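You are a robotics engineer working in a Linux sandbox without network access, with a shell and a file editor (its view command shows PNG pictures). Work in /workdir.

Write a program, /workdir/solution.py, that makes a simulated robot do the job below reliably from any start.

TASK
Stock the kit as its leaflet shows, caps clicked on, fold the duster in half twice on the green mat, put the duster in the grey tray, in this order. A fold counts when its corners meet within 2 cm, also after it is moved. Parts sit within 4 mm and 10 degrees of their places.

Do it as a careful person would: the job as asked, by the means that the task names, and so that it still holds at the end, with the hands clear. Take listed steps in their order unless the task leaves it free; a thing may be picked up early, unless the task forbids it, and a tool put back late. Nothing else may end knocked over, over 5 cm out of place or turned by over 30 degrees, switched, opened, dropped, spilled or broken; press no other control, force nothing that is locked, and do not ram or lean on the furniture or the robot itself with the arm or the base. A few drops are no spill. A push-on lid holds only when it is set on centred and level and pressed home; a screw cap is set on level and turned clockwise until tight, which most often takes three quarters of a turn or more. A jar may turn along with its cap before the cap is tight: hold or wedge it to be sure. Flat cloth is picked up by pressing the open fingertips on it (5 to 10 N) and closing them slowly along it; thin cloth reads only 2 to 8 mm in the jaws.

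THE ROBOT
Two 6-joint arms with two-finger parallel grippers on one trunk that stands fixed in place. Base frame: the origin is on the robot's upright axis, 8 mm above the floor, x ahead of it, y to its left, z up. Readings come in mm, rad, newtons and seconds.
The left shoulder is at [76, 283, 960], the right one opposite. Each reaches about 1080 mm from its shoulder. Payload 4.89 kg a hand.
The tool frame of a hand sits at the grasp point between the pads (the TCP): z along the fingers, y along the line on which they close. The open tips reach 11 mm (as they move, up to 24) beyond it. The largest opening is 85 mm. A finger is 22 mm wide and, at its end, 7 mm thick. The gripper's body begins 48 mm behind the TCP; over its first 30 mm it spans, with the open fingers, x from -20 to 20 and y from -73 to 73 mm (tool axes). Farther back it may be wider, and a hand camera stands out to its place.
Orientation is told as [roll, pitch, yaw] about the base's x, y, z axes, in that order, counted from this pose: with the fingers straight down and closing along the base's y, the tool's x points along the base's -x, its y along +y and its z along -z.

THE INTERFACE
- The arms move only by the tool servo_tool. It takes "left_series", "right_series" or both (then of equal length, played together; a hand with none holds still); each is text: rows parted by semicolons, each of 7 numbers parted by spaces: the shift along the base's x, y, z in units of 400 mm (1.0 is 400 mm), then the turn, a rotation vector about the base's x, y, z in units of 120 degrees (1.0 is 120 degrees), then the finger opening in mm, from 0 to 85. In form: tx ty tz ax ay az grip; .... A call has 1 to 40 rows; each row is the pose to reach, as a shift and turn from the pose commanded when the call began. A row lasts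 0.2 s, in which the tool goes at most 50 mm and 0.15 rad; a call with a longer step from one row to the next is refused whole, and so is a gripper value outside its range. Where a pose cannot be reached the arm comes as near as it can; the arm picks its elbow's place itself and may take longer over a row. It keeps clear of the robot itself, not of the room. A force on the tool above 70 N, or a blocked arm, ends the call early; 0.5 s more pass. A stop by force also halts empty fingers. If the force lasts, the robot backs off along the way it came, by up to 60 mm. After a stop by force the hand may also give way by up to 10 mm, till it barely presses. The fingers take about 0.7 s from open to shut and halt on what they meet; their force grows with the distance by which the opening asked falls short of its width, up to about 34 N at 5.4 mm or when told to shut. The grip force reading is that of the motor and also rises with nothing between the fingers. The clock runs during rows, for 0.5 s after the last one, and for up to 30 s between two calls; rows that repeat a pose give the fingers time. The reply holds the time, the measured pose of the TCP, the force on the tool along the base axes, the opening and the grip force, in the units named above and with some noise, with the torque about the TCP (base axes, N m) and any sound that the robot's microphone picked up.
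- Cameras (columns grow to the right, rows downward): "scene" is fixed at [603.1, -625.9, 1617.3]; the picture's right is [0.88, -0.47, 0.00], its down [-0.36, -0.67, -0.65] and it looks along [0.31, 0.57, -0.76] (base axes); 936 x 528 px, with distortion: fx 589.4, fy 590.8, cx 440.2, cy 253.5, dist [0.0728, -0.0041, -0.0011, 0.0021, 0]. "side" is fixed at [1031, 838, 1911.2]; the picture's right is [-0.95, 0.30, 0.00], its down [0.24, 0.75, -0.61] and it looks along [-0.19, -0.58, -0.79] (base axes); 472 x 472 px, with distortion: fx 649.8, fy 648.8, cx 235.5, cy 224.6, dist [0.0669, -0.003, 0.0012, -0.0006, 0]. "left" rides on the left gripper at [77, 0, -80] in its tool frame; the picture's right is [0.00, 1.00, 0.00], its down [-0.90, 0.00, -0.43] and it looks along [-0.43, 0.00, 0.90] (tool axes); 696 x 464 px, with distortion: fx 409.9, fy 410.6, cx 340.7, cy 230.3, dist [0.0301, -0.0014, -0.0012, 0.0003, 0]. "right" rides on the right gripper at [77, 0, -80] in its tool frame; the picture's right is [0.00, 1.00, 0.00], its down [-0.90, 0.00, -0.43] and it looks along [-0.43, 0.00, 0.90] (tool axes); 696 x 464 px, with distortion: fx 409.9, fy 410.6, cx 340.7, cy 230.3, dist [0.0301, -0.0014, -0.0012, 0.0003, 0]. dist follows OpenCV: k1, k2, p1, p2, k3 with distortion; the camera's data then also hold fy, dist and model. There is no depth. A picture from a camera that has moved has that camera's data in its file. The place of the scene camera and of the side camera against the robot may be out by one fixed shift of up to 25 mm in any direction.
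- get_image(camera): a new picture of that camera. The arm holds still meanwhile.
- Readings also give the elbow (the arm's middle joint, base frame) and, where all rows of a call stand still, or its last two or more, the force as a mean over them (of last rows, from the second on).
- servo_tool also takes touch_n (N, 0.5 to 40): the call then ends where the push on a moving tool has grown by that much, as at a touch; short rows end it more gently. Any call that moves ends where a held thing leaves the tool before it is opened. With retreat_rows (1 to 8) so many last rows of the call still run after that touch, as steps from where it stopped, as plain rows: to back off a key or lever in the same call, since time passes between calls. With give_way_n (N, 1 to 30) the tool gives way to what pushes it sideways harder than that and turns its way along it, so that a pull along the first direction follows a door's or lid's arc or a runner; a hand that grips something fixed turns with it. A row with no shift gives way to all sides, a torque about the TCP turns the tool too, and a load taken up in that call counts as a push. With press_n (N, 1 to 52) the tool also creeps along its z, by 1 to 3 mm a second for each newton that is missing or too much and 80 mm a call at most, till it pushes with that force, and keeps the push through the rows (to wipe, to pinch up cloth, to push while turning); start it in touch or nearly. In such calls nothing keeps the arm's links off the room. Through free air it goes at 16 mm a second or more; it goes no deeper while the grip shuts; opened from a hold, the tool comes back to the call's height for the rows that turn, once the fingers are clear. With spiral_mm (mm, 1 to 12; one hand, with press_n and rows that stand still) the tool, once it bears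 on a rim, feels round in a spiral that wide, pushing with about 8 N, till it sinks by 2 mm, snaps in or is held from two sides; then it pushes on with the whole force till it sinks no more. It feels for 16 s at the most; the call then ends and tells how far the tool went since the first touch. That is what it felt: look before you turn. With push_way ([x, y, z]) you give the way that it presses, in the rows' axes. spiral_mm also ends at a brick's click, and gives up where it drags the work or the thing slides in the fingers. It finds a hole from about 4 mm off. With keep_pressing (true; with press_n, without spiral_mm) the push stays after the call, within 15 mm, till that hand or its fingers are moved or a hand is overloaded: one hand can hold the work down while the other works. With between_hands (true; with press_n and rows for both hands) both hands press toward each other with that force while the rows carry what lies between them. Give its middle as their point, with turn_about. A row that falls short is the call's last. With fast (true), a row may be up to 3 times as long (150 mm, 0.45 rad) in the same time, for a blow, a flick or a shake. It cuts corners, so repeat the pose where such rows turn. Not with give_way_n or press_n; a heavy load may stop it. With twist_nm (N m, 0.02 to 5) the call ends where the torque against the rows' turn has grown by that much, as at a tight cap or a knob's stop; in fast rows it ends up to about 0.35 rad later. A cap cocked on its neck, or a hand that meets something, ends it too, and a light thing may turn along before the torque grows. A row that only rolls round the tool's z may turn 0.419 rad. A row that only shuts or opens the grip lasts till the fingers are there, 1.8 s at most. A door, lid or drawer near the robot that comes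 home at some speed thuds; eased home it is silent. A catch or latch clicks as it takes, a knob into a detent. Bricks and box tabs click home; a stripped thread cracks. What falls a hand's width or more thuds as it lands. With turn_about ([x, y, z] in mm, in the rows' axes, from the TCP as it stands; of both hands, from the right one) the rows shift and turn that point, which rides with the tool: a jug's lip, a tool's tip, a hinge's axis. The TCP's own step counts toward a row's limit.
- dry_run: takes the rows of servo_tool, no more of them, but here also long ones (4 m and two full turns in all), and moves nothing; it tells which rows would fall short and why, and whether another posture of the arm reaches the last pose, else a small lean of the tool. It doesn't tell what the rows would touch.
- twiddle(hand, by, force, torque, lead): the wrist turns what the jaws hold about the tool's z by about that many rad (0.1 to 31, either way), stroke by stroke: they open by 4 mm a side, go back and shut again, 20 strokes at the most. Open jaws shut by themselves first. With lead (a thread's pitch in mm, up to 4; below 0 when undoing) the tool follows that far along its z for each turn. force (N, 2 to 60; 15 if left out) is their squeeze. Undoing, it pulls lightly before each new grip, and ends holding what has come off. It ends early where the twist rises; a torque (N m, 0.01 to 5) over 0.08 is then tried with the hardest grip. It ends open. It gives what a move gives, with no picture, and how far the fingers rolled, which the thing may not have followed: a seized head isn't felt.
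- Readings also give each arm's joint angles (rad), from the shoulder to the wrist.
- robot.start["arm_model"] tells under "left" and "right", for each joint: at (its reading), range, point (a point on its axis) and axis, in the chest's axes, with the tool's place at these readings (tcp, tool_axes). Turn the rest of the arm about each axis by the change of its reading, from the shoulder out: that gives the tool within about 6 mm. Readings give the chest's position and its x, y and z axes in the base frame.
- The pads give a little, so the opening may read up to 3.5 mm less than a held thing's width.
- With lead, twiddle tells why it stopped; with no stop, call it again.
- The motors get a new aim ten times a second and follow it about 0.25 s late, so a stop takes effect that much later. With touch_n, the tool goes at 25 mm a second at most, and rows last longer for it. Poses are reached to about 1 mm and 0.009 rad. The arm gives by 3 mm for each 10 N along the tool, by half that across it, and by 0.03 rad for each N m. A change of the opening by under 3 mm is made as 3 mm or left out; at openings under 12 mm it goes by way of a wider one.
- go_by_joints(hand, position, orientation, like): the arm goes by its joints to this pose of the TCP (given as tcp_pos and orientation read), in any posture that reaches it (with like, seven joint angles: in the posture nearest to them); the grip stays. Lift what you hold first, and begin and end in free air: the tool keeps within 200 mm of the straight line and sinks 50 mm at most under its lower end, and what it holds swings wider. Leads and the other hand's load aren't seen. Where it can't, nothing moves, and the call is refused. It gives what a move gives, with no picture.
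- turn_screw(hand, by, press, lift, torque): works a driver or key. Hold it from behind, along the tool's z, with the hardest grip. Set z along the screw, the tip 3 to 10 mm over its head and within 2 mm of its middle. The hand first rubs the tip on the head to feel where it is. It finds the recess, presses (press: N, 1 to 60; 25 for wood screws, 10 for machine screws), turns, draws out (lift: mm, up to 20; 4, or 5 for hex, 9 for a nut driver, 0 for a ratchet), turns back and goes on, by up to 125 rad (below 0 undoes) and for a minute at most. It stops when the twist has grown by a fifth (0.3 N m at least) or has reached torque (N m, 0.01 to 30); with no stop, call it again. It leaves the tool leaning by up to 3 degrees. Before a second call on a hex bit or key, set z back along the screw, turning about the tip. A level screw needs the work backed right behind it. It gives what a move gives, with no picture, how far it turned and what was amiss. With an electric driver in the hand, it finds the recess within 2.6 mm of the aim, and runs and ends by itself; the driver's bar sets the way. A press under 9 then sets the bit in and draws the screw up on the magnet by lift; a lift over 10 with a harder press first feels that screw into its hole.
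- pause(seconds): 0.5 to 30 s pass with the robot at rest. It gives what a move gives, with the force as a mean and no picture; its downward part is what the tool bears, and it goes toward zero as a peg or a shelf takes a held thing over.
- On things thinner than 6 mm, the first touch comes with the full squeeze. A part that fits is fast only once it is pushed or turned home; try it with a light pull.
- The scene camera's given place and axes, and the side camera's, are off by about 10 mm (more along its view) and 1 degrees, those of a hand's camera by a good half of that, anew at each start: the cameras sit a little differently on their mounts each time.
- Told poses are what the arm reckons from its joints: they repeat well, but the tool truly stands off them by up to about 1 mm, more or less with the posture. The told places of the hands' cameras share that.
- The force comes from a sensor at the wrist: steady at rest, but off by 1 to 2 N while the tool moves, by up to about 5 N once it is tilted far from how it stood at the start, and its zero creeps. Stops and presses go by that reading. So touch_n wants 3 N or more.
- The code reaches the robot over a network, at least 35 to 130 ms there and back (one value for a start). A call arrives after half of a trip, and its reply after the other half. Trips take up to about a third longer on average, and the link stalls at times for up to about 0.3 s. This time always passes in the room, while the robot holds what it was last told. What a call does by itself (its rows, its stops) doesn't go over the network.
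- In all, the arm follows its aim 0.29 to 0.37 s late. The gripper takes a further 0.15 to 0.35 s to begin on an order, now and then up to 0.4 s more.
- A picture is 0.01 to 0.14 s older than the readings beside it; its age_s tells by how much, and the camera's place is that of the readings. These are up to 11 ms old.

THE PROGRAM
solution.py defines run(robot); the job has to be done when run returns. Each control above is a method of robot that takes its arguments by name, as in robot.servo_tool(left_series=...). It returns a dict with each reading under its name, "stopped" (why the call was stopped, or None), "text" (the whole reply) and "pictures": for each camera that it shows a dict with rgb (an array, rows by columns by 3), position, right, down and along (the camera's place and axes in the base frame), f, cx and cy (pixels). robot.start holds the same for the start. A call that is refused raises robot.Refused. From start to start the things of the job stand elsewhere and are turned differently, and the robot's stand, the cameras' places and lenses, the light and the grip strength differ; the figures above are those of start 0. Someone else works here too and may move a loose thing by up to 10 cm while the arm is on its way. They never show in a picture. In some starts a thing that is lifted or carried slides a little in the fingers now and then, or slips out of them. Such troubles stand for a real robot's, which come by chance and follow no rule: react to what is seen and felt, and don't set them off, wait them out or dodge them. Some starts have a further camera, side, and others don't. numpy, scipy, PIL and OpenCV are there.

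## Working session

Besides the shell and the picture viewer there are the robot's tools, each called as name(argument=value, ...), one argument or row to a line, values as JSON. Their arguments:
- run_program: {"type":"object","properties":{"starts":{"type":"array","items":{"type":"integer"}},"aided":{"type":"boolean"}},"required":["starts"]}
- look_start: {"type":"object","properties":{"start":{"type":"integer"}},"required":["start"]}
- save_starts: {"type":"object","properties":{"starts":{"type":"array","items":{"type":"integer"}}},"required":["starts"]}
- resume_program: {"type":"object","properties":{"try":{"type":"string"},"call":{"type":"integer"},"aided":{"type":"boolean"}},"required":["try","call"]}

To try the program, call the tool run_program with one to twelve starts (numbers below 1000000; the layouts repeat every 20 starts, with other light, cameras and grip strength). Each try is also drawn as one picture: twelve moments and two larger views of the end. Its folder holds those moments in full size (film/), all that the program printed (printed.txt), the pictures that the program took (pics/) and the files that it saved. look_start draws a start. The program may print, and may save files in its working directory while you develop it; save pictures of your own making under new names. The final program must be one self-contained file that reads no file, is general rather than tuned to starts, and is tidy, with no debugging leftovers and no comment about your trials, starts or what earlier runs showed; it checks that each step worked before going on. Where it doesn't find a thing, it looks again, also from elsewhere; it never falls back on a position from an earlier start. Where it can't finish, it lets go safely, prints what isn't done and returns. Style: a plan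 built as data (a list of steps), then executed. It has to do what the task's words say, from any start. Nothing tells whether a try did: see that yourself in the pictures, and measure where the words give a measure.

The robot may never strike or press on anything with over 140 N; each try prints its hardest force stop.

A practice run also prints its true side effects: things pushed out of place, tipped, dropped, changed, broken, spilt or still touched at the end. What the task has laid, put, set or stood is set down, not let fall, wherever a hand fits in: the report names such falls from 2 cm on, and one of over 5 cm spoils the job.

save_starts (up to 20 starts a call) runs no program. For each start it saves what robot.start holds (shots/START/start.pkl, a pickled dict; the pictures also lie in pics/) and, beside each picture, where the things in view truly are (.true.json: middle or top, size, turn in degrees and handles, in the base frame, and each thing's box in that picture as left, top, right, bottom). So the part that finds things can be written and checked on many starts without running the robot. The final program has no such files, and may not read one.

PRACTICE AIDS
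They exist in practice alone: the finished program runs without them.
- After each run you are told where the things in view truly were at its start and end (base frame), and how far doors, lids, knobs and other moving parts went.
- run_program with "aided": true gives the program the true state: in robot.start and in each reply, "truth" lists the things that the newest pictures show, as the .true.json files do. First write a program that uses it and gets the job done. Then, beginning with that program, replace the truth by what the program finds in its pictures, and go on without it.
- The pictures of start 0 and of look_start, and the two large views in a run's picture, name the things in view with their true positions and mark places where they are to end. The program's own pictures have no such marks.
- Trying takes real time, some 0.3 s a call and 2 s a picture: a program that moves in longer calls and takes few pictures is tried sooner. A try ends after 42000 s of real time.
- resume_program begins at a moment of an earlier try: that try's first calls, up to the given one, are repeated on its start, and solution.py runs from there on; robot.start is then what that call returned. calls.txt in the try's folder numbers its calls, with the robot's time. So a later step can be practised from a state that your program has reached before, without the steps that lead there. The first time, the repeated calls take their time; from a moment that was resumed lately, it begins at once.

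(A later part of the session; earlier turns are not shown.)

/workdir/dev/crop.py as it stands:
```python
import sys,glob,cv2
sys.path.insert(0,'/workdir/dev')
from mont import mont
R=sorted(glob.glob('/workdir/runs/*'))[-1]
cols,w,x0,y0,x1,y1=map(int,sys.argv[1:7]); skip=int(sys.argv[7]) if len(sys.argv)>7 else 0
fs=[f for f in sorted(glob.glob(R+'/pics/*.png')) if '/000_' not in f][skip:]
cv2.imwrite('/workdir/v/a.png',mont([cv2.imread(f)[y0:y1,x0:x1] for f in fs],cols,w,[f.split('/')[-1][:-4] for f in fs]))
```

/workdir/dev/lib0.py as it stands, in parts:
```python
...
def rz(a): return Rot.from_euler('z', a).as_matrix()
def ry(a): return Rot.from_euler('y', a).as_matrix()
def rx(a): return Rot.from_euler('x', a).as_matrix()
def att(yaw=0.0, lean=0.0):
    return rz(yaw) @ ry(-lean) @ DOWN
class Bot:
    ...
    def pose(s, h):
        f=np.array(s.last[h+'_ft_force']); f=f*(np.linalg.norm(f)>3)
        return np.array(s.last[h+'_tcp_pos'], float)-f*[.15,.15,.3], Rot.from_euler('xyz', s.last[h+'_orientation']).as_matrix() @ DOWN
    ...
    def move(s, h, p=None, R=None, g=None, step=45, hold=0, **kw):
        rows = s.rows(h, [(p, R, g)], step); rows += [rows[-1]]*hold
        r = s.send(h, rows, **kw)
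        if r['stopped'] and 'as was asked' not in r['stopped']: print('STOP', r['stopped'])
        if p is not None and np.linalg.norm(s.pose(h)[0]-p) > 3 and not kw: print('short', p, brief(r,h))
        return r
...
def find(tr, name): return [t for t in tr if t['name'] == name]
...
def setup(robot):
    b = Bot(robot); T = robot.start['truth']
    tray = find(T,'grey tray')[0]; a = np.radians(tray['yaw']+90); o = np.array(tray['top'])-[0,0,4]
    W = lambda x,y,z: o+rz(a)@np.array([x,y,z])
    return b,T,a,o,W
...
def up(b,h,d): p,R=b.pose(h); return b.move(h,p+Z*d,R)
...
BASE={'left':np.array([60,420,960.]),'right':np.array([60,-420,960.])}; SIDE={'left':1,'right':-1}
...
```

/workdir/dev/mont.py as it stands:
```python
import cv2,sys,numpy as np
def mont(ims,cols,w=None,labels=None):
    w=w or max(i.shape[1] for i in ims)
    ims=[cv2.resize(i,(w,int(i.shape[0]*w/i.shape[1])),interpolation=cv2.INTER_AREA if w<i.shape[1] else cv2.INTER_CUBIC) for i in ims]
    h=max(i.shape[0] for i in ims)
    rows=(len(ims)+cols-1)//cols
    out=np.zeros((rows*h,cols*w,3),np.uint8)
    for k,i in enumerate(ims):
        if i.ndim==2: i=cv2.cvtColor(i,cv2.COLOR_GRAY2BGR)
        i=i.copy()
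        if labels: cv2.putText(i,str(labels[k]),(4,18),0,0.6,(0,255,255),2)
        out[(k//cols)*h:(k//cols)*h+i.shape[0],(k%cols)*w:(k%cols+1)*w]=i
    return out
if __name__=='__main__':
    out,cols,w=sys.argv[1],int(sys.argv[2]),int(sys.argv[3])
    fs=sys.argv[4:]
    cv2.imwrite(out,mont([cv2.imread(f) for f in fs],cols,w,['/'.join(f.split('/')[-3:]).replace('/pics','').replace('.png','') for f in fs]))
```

```bash
cd /workdir; R=$(ls -d runs/* | tail -1); cat $R/log.txt| cut -c1-250; python3 dev/crop.py 5 380 0 0 696 464 1
```

```text
edge left t=64.3 p=[483.1, -147.2, 767.2] F=[1.3, 4.4, 7.3] w=3.1 gf=41.4 []
edge right t=74.9 p=[601.1, -173.4, 766.8] F=[0.4, 4.2, 7.6] w=7.7 gf=27.1 []
([[-171, 21, 123], [-171, -145, 3], [-174, -142, 2], [-173, 21, 116]], 146.0, 0.29) 3.1 7.7
([[-171, -59, 54], [-172, -145, 3], [-174, -142, 2], [-172, -59, 47]], 77.0, 0.27)
short left [ 410.9 -376.3  772.2] t=82.6 p=[418.1, -349.6, 808.6] F=[1.7, 0.3, -0.3] w=3.1 gf=41.9 []
short right [ 550.2 -413.7  774. ] t=82.6 p=[558.9, -379.9, 814.9] F=[-3.9, 0.1, 0.5] w=7.7 gf=26.6 []
([[-171, -65, 49], [-172, -145, 3], [-175, -143, 2], [-173, -65, 42]], 73.0, 0.27)
short left [ 409.3 -382.1  843.2] t=84.1 p=[413.4, -365.9, 789.8] F=[-0.2, 0.6, -0.3] w=25.2 gf=0.1 []
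short right [ 548.7 -419.5  845. ] t=84.1 p=[557.9, -384.4, 808.3] F=[-1.3, -1.0, 0.6] w=24.7 gf=0.0 []
([[-164, -119, 26], [-172, -145, 4], [-174, -142, 2], [-172, -99, 22]], 26.0, 0.28)
short [ 553.3 -402.1  805. ] t=88.6 p=[556.7, -386.4, 807.2] F=[-1.0, -0.4, 0.2] w=0.0 gf=33.3 []
short [ 553.3 -402.1  775. ] t=89.5 p=[556.3, -389.2, 796.8] F=[-1.7, -0.4, 0.9] w=0.0 gf=33.8 []
spread right t=92.9 p=[555.0, -394.2, 779.9] F=[-0.8, 0.4, -0.4] w=16.1 gf=0.1 []
([[-164, -118, 26], [-172, -145, 4], [-174, -142, 2], [-172, -98, 23]], 26.0, 0.28)
short [ 422.9 -367.1  805. ] t=96.2 p=[533.1, -388.5, 817.6] F=[-1.5, -0.3, -0.2] w=0.0 gf=27.4 []
short [ 422.9 -367.1  775. ] t=97.3 p=[487.4, -377.6, 799.8] F=[-0.9, -0.2, 0.1] w=0.0 gf=28.2 []
spread right t=100.5 p=[486.7, -380.9, 783.1] F=[-1.2, 0.0, -0.1] w=12.0 gf=0.0 []
([[-164, -118, 26], [-172, -145, 4], [-174, -142, 2], [-172, -98, 23]], 26.0, 0.28)
short [ 422.9 -367.1  805. ] t=103.9 p=[476.4, -377.5, 820.5] F=[-1.7, -0.7, 0.1] w=0.0 gf=26.2 []
short [ 422.9 -367.1  775. ] t=104.8 p=[458.4, -372.4, 805.4] F=[-1.3, -0.3, 0.2] w=0.0 gf=26.0 []
spread right t=107.9 p=[457.4, -375.9, 788.7] F=[-1.7, -0.2, 0.3] w=12.0 gf=0.1 []
([[-164, -118, 26], [-172, -145, 4], [-174, -142, 2], [-172, -98, 23]], 26.0, 0.28)
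[[-180.0, 31.0, 13.0], [-172.0, -145.0, 4.0], [-11.0, -148.0, 5.0], [-12.0, 31.0, 9.0]]
short [ 630.4 -400.5  890. ] t=112.2 p=[540.6, -375.5, 890.0] F=[-2.2, -1.0, -1.0] w=66.0 gf=0.1 []
edge left t=120.7 p=[452.6, -295.4, 769.1] F=[-1.7, 2.1, 6.7] w=3.6 gf=15.1 []
([[-169, -122, 25], [-173, -147, 4], [-175, -143, 2], [-175, -100, 22]], 42.0, 0.24)
edge right t=129.8 p=[563.9, -324.1, 767.6] F=[0.1, 4.6, 7.6] w=10.1 gf=33.3 []
([[-168, -123, 25], [-174, -148, 4], [-175, -143, 2], [-173, -101, 22]], 39.0, 0.23)
short left [ 427.2 -354.2  923.2] t=133.4 p=[427.8, -350.9, 899.1] F=[-0.2, 0.9, -0.9] w=3.6 gf=15.3 []
short right [ 547.2 -386.4  925. ] t=133.4 p=[548.3, -380.6, 889.8] F=[-1.5, 0.1, -0.6] w=9.6 gf=31.6 []
([[-168, -134, 37], [-181, -119, 3], [-177, -122, 2], [-167, -134, 73]], 164.0, 0.11) 3.6 9.6
([[-142, 209, 28], [-155, 217, 4], [-148, 218, 1], [-136, 202, 63]], 169.0, 0.1)
([[-148, 277, 28], [-158, 251, 9], [-150, 244, 6], [-160, 306, 25]], 46.0, 0.25)
([[-147, 277, 28], [-157, 252, 8], [-150, 245, 5], [-159, 306, 26]], 29.0, 0.27) [[-163.0, 425.0, 24.0], [-150.0, 245.0, 5.0], [10.0, 255.0, 17.0], [-1.0, 433.0, 7.0]]
```

View /workdir/v/a.png

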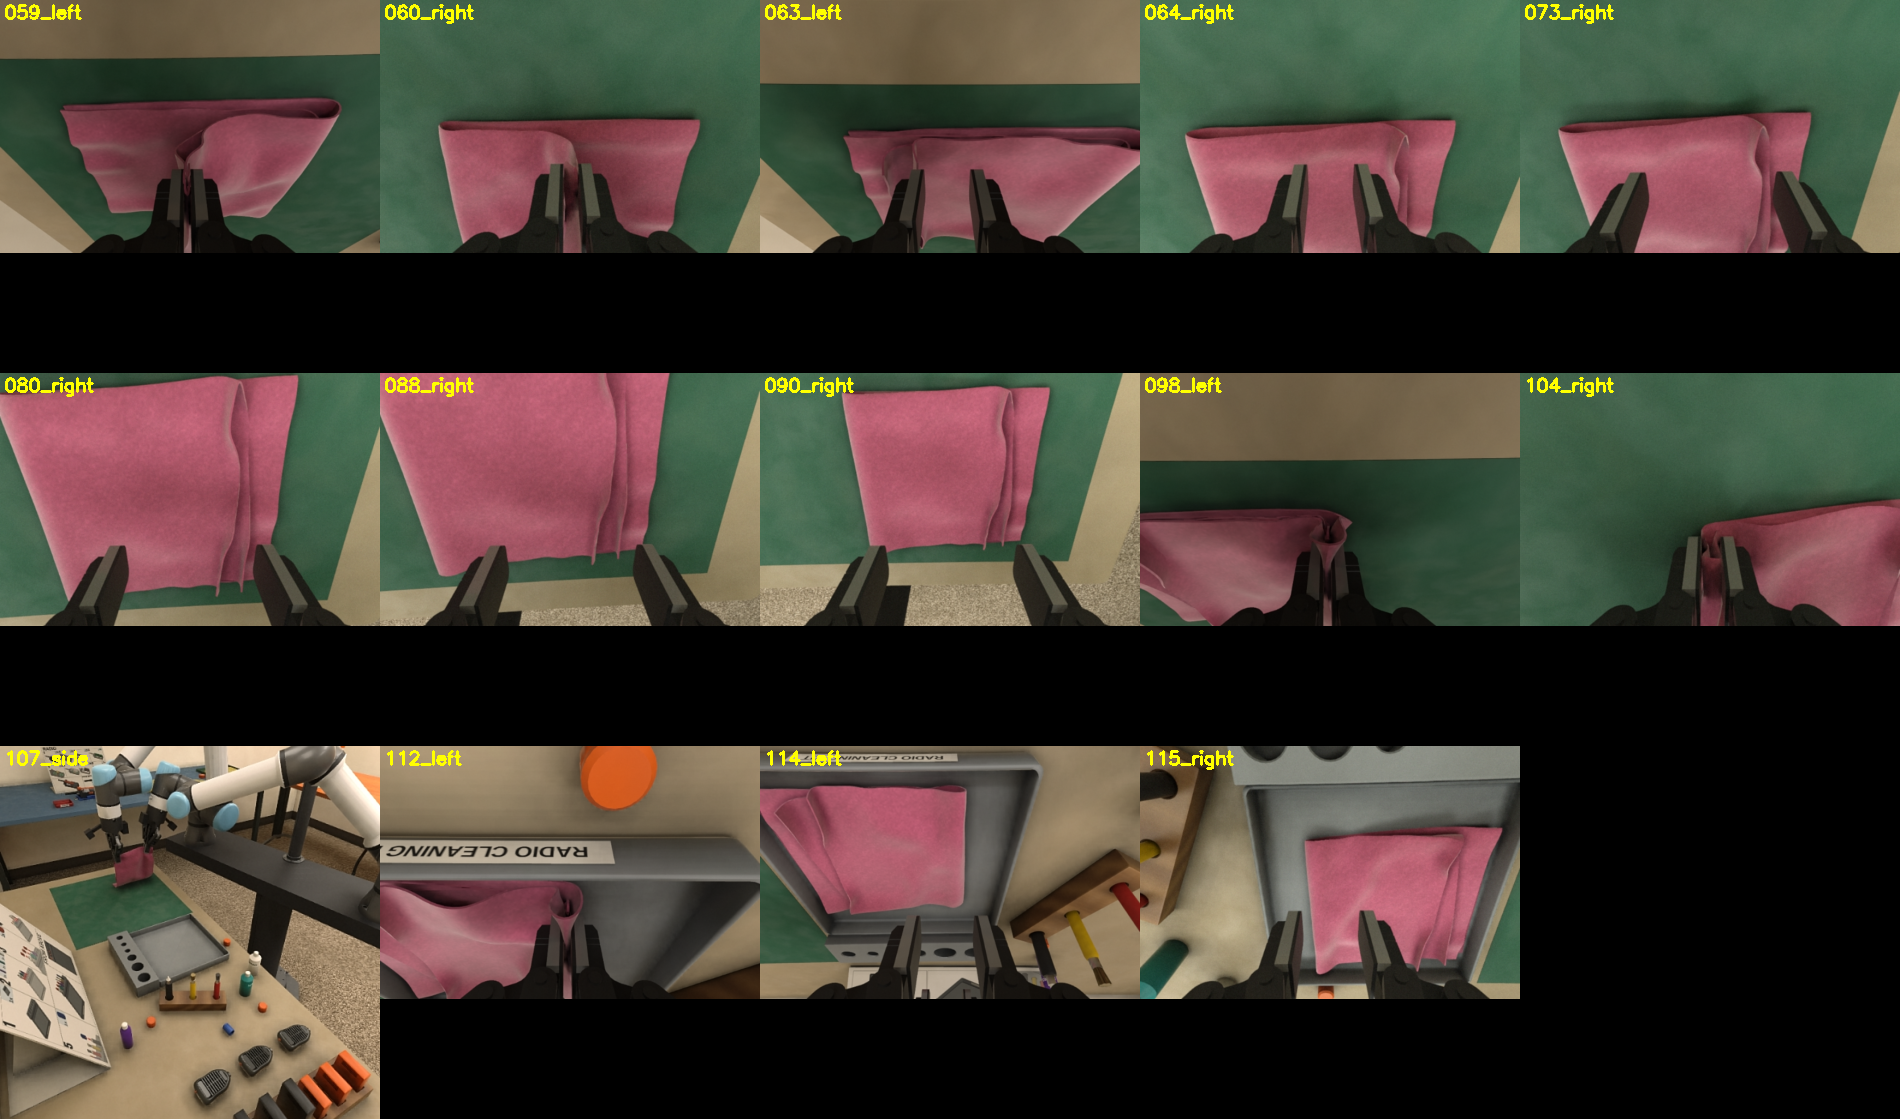

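```bash
cd /workdir; sed -i 's/a+np.pi/a/g' dev/e3.py; sed -i "s/b.move('right',M(100,-60,150),att(a))/b.move('right',M(60,-100,150),att(a))/" dev/e3.py
cat dev/lib0.py dev/e3.py > solution.py
```

```text
(no output)
```

resume_program(
  try="007_start14",
  call=29,
  aided=true,
)

```text
start 14: the program ran to its end; ended at 157 s after 62 calls; force stops 0; side effects: none; picture: runs/014_start14/film.png
truly, at the start (base frame, mm): contact cleaner bottle middle [538.0, 260.0, 780.0], turned 92.0 degrees; screen cleaner bottle middle [615.0, 291.0, 780.0], turned -157.0 degrees; swab tube middle [932.0, 198.0, 780.0], turned -75.0 degrees; soft brush middle [700.0, 261.0, 798.0], turned -134.0 degrees; brass brush middle [744.0, 220.0, 798.0], turned -134.0 degrees; contact pen middle [787.0, 179.0, 795.0], turned -134.0 degrees; bottle cap middle [859.0, 192.0, 749.0], turned -73.0 degrees; bottle cap middle [627.0, 356.0, 749.0], turned -21.0 degrees; bottle cap middle [497.0, 128.0, 749.0], turned 77.0 degrees; pen cap middle [739.0, 336.0, 749.0], turned -98.0 degrees; duster middle [607.0, -305.0, 743.0], its own corners [[459.0, -125.0, 742.0], [419.0, -450.0, 742.0], [753.0, -479.0, 742.0], [788.0, -179.0, 742.0]], 96% lying open; green mat top [599.0, -330.0, 741.0], turned -105.0 degrees; grey tray top [628.0, 35.0, 744.0], turned -105.0 degrees; brush holder middle [744.0, 220.0, 754.0], turned -134.0 degrees; small microphone middle [754.0, 431.0, 755.0], turned -103.0 degrees; small microphone middle [646.0, 459.0, 755.0], turned -108.0 degrees
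truly, at the end (base frame, mm): contact cleaner bottle middle [538.0, 260.0, 780.0], turned 92.0 degrees; screen cleaner bottle middle [615.0, 291.0, 780.0], turned -157.0 degrees; swab tube middle [932.0, 198.0, 780.0], turned -75.0 degrees; soft brush middle [700.0, 261.0, 798.0], turned -134.0 degrees; brass brush middle [744.0, 220.0, 798.0], turned -134.0 degrees; contact pen middle [787.0, 179.0, 795.0], turned -134.0 degrees; bottle cap middle [859.0, 192.0, 749.0], turned -73.0 degrees; bottle cap middle [627.0, 356.0, 749.0], turned -21.0 degrees; bottle cap middle [497.0, 128.0, 749.0], turned 77.0 degrees; pen cap middle [739.0, 336.0, 749.0], turned -98.0 degrees; duster middle [615.0, 36.0, 749.0], its own corners [[519.0, -31.0, 756.0], [524.0, -13.0, 747.0], [531.0, -13.0, 745.0], [518.0, -28.0, 759.0]], 26% lying open; green mat top [599.0, -330.0, 741.0], turned -105.0 degrees; grey tray top [628.0, 35.0, 744.0], turned -105.0 degrees; cleaning kit middle [659.0, 27.0, 760.0], turned -105.0 degrees; brush holder middle [744.0, 220.0, 754.0], turned -134.0 degrees; cleaning kit leaflet middle [1023.0, -9.0, 873.0], turned -106.0 degrees
```

```bash
cd /workdir; R=$(ls -d runs/* | tail -1); cat $R/log.txt| cut -c1-250; rm $R/pics/*side.png; python3 dev/crop.py 5 380 0 0 696 464 1
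```

```text
edge left t=64.2 p=[483.2, -146.7, 767.2] F=[1.3, 3.7, 5.5] w=3.6 gf=14.9 []
edge right t=75.1 p=[601.3, -173.8, 767.0] F=[0.5, 4.4, 7.6] w=3.1 gf=11.0 []
([[-172, 20, 125], [-171, -145, 3], [-174, -142, 2], [-172, 20, 115]], 147.0, 0.29) 3.6 3.1
([[-172, -59, 55], [-171, -145, 3], [-174, -142, 2], [-172, -59, 45]], 77.0, 0.27)
([[-172, -92, 15], [-171, -145, 4], [-174, -142, 2], [-173, -92, 6]], 37.0, 0.26)
([[-168, -124, 27], [-174, -145, 5], [-174, -142, 2], [-175, -107, 22]], 27.0, 0.26)
spread right t=97.4 p=[545.4, -434.4, 763.5] F=[-1.8, -0.7, 0.8] w=64.3 gf=0.3 []
([[-176, -148, 23], [-175, -146, 4], [-174, -142, 2], [-179, -137, 23]], 27.0, 0.25)
spread right t=106.8 p=[415.0, -399.0, 763.3] F=[-0.8, 1.5, 2.7] w=64.3 gf=0.9 []
([[-178, -163, 2], [-175, -146, 2], [-174, -142, 2], [-179, -162, 8]], 18.0, 0.26)
spread right t=116.3 p=[415.0, -398.6, 763.2] F=[-0.8, 2.6, 3.4] w=64.3 gf=1.5 []
([[-177, -167, 2], [-175, -147, 2], [-174, -142, 2], [-176, -168, 15]], 19.0, 0.27)
[[-179.0, 8.0, 9.0], [-177.0, -167.0, 4.0], [-13.0, -172.0, 6.0], [-11.0, 4.0, 7.0]]
edge left t=130.0 p=[447.2, -318.6, 769.6] F=[-0.3, 4.2, 8.8] w=4.1 gf=41.7 []
([[-176, -171, 4], [-175, -151, 2], [-175, -143, 2], [-176, -167, 14]], 35.0, 0.25)
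edge right t=139.1 p=[556.7, -349.6, 767.7] F=[-0.8, 4.9, 7.0] w=3.1 gf=42.0 []
([[-176, -172, 5], [-175, -151, 2], [-175, -143, 2], [-175, -168, 15]], 36.0, 0.22)
([[-165, -109, 10], [-166, -89, 22], [-158, -86, 15], [-164, -125, 30]], 187.0, 0.06) 3.6 3.1
([[-148, 262, 5], [-150, 278, 5], [-142, 284, 5], [-145, 244, 10]], 168.0, 0.06)
([[-149, 265, 16], [-150, 282, 7], [-143, 284, 5], [-152, 266, 19]], 45.0, 0.22)
([[-153, 268, 16], [-153, 287, 7], [-146, 289, 5], [-155, 271, 19]], 31.0, 0.26) [[-160.0, 434.0, 23.0], [-153.0, 268.0, 16.0], [8.0, 270.0, 18.0], [1.0, 439.0, 8.0]]
```

View /workdir/v/a.png

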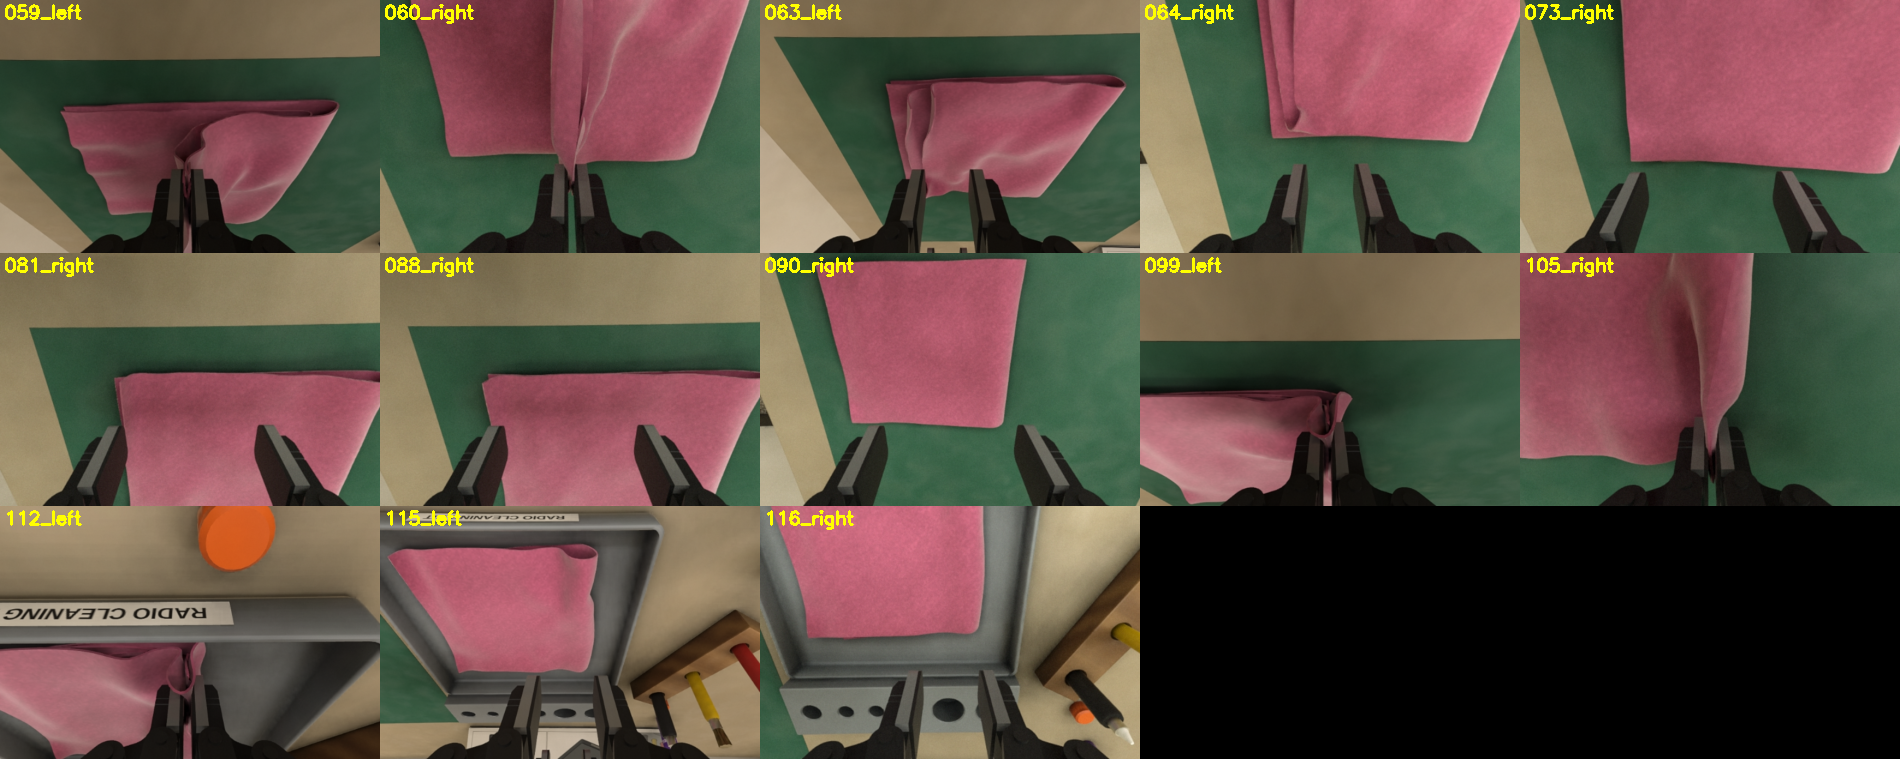

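```bash
cd /workdir; cat >> dev/lib0.py <<'E'
CAM_R=np.array([[0,1,0],[-0.9026,0,-0.4305],[-0.4305,0,0.9026]]).T; CAM_P=np.array([77,0,-80.])
def view(b,h,target,dist,az,tilt,roll,up=0.2):
    Rc=rz(az)@ry(-tilt)@np.array([[0,1,0],[1,0,0],[0,0,-1.]]).T@rz(roll)@rx(-up)
    R=Rc@CAM_R.T; d=rz(az)@ry(-tilt)@-Z
    p=np.array(target)-dist*d-R@CAM_P
    b.move(h,p,R); r=b.r.get_image(camera=h)
    return r
E
cat > dev/e4.py <<'E'
def run(robot):
    b,T,a,o,W=setup(robot)
    S=W(152,0,40)
    for h in H:
        p0,R0=b.pose(h)
        az=np.arctan2(*(S-BASE[h])[1::-1])
        for dist,da,tilt,roll in [(330,0,.45,0),(300,0,.5,1.2),(300,.8,.6,.6),(300,-.8,.6,-.6),(300,0,.5,-1.2),(280,0,.2,0),(280,0,.75,0)]:
            view(b,h,S,dist,az+da,tilt,roll)
        if h=='left':
            for x,y in((-90,150),(-90,300),(60,250),(200,250)):
                view(b,h,W(x,y,20),380,a,.3,0)
        b.move(h,p0+Z*40,R0)
    # close-ups of the parts from the side
    for n,az in(('contact cleaner bottle',0),('swab tube',-.3),('soft brush',.3),('pen cap',0),('contact pen',-.9)):
        c=np.array(find(T,n)[0]['centre'])
        up(b,'left',60)
        b.move('left',c+[-120,0,200],att(a,.3))
        view(b,'left',c,190,a+az,1.0,0,0.15)
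    up(b,'left',100)
    t=find(T,'pen cap')[0]; c=np.array(t['centre'])
    b.move('left',c+[0,0,200],att(a))
    for k in(-1,1):
        y=np.radians(t['yaw'])+k*np.pi/2
        b.move('left',c+[0,0,200],att(y)); view(b,'left',c,170,y,.8,0,0.1); b.move('left',c+[0,0,200],att(y)); b.move('left',c+[0,0,200],att(np.radians(t['yaw'])))
    # the left hand seen by the right camera
    G=np.array([560,200,900.])
    for yaw,gs in((0,[20]),(np.pi/2,[0,22,45,85])):
        b.move('left',G,att(yaw))
        for g in gs:
            b.move('left',g=g); view(b,'right',G+Z*60,330,np.pi/2,1.5,0,0.15)
E
cat dev/lib0.py dev/e4.py > solution.py
```

```text
(no output)
```

run_program(
  starts=[5],
  aided=true,
)

```text
start 5: the program ran to its end; ended at 120 s after 87 calls; force stops 0; side effects: none; picture: runs/015_start5/film.png
truly, at the start (base frame, mm): contact cleaner bottle middle [393.0, 719.0, 774.0], turned 56.0 degrees; screen cleaner bottle middle [656.0, 662.0, 774.0], turned -172.0 degrees; swab tube middle [569.0, 651.0, 774.0], turned 145.0 degrees; soft brush middle [552.0, 573.0, 792.0], turned -75.0 degrees; brass brush middle [610.0, 588.0, 792.0], turned -75.0 degrees; contact pen middle [668.0, 604.0, 789.0], turned -75.0 degrees; bottle cap middle [373.0, 446.0, 743.0], turned 172.0 degrees; bottle cap middle [611.0, 733.0, 743.0], turned 28.0 degrees; bottle cap middle [478.0, 615.0, 743.0], turned -98.0 degrees; pen cap middle [445.0, 561.0, 743.0], turned 56.0 degrees; duster middle [699.0, 55.0, 736.0], its own corners [[478.0, 130.0, 736.0], [616.0, -167.0, 735.0], [915.0, -14.0, 735.0], [786.0, 258.0, 735.0]], 97% lying open; green mat top [690.0, 63.0, 734.0], turned -76.0 degrees; grey tray top [542.0, 397.0, 738.0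], turned -76.0 degrees; brush holder middle [610.0, 588.0, 748.0], turned -75.0 degrees; cleaning kit middle [574.0, 405.0, 754.0], turned -76.0 degrees; small microphone middle [357.0, 779.0, 749.0], turned -79.0 degrees
truly, at the end (base frame, mm): contact cleaner bottle middle [393.0, 719.0, 774.0], turned 56.0 degrees; screen cleaner bottle middle [656.0, 662.0, 774.0], turned -172.0 degrees; swab tube middle [569.0, 651.0, 774.0], turned 145.0 degrees; soft brush middle [552.0, 573.0, 792.0], turned -75.0 degrees; brass brush middle [610.0, 588.0, 792.0], turned -75.0 degrees; contact pen middle [668.0, 604.0, 789.0], turned -75.0 degrees; bottle cap middle [373.0, 446.0, 743.0], turned 172.0 degrees; bottle cap middle [611.0, 733.0, 743.0], turned 28.0 degrees; bottle cap middle [478.0, 615.0, 743.0], turned -98.0 degrees; pen cap middle [445.0, 561.0, 743.0], turned 56.0 degrees; duster middle [699.0, 55.0, 736.0], its own corners [[478.0, 130.0, 736.0], [616.0, -167.0, 735.0], [915.0, -14.0, 735.0], [786.0, 258.0, 735.0]], 97% lying open; green mat top [690.0, 63.0, 734.0], turned -76.0 degrees; grey tray top [542.0, 397.0, 738.0], turned -76.0 degrees; cleaning kit middle [574.0, 405.0, 754.0], turned -76.0 degrees; brush holder middle [610.0, 588.0, 748.0], turned -75.0 degrees
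```

```bash
cd /workdir; R=$(ls -d runs/* | tail -1); cat $R/log.txt| cut -c1-200; ls $R/pics/*.png | xargs -n1 basename | xargs; python3 dev/crop.py 4 450 170 0 520 330 18
```

```text
short [ 658.7  392.  1008.5] t=33.9 p=[634.5, 299.1, 1002.8] F=[0.0, -0.4, 0.2] w=85.2 gf=0.1 []
short [733.  362.6 967.9] t=37.8 p=[688.6, 339.7, 963.3] F=[0.3, -1.0, 0.9] w=85.2 gf=0.0 []
short [608.6 454.3 967.9] t=39.0 p=[685.5, 341.7, 963.1] F=[0.2, -1.1, 0.9] w=85.2 gf=0.2 []
short [600.5 399.9 962.4] t=40.2 p=[682.7, 341.4, 962.6] F=[0.4, -1.2, 1.1] w=85.2 gf=0.1 []
short [700. 448. 965.] t=41.5 p=[682.0, 342.0, 962.9] F=[0.6, -1.3, 1.1] w=85.2 gf=0.1 []
short [397.1 549.1 834.6] t=66.4 p=[351.9, 556.8, 903.8] F=[-0.6, -0.2, -0.1] w=85.2 gf=0.0 []
000_left.png 000_right.png 000_scene.png 000_side.png 002_left.png 005_left.png 007_left.png 010_left.png 012_left.png 015_left.png 017_left.png 019_left.png 022_left.png 024_left.png 026_left.png 030_right.png 032_right.png 035_right.png 037_right.png 039_right.png 041_right.png 044_right.png 050_left.png 056_left.png 060_left.png 065_left.png 070_left.png 076_left.png 083_left.png 091_right.png 096_right.png 099_right.png 102_right.png 106_right.png
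```

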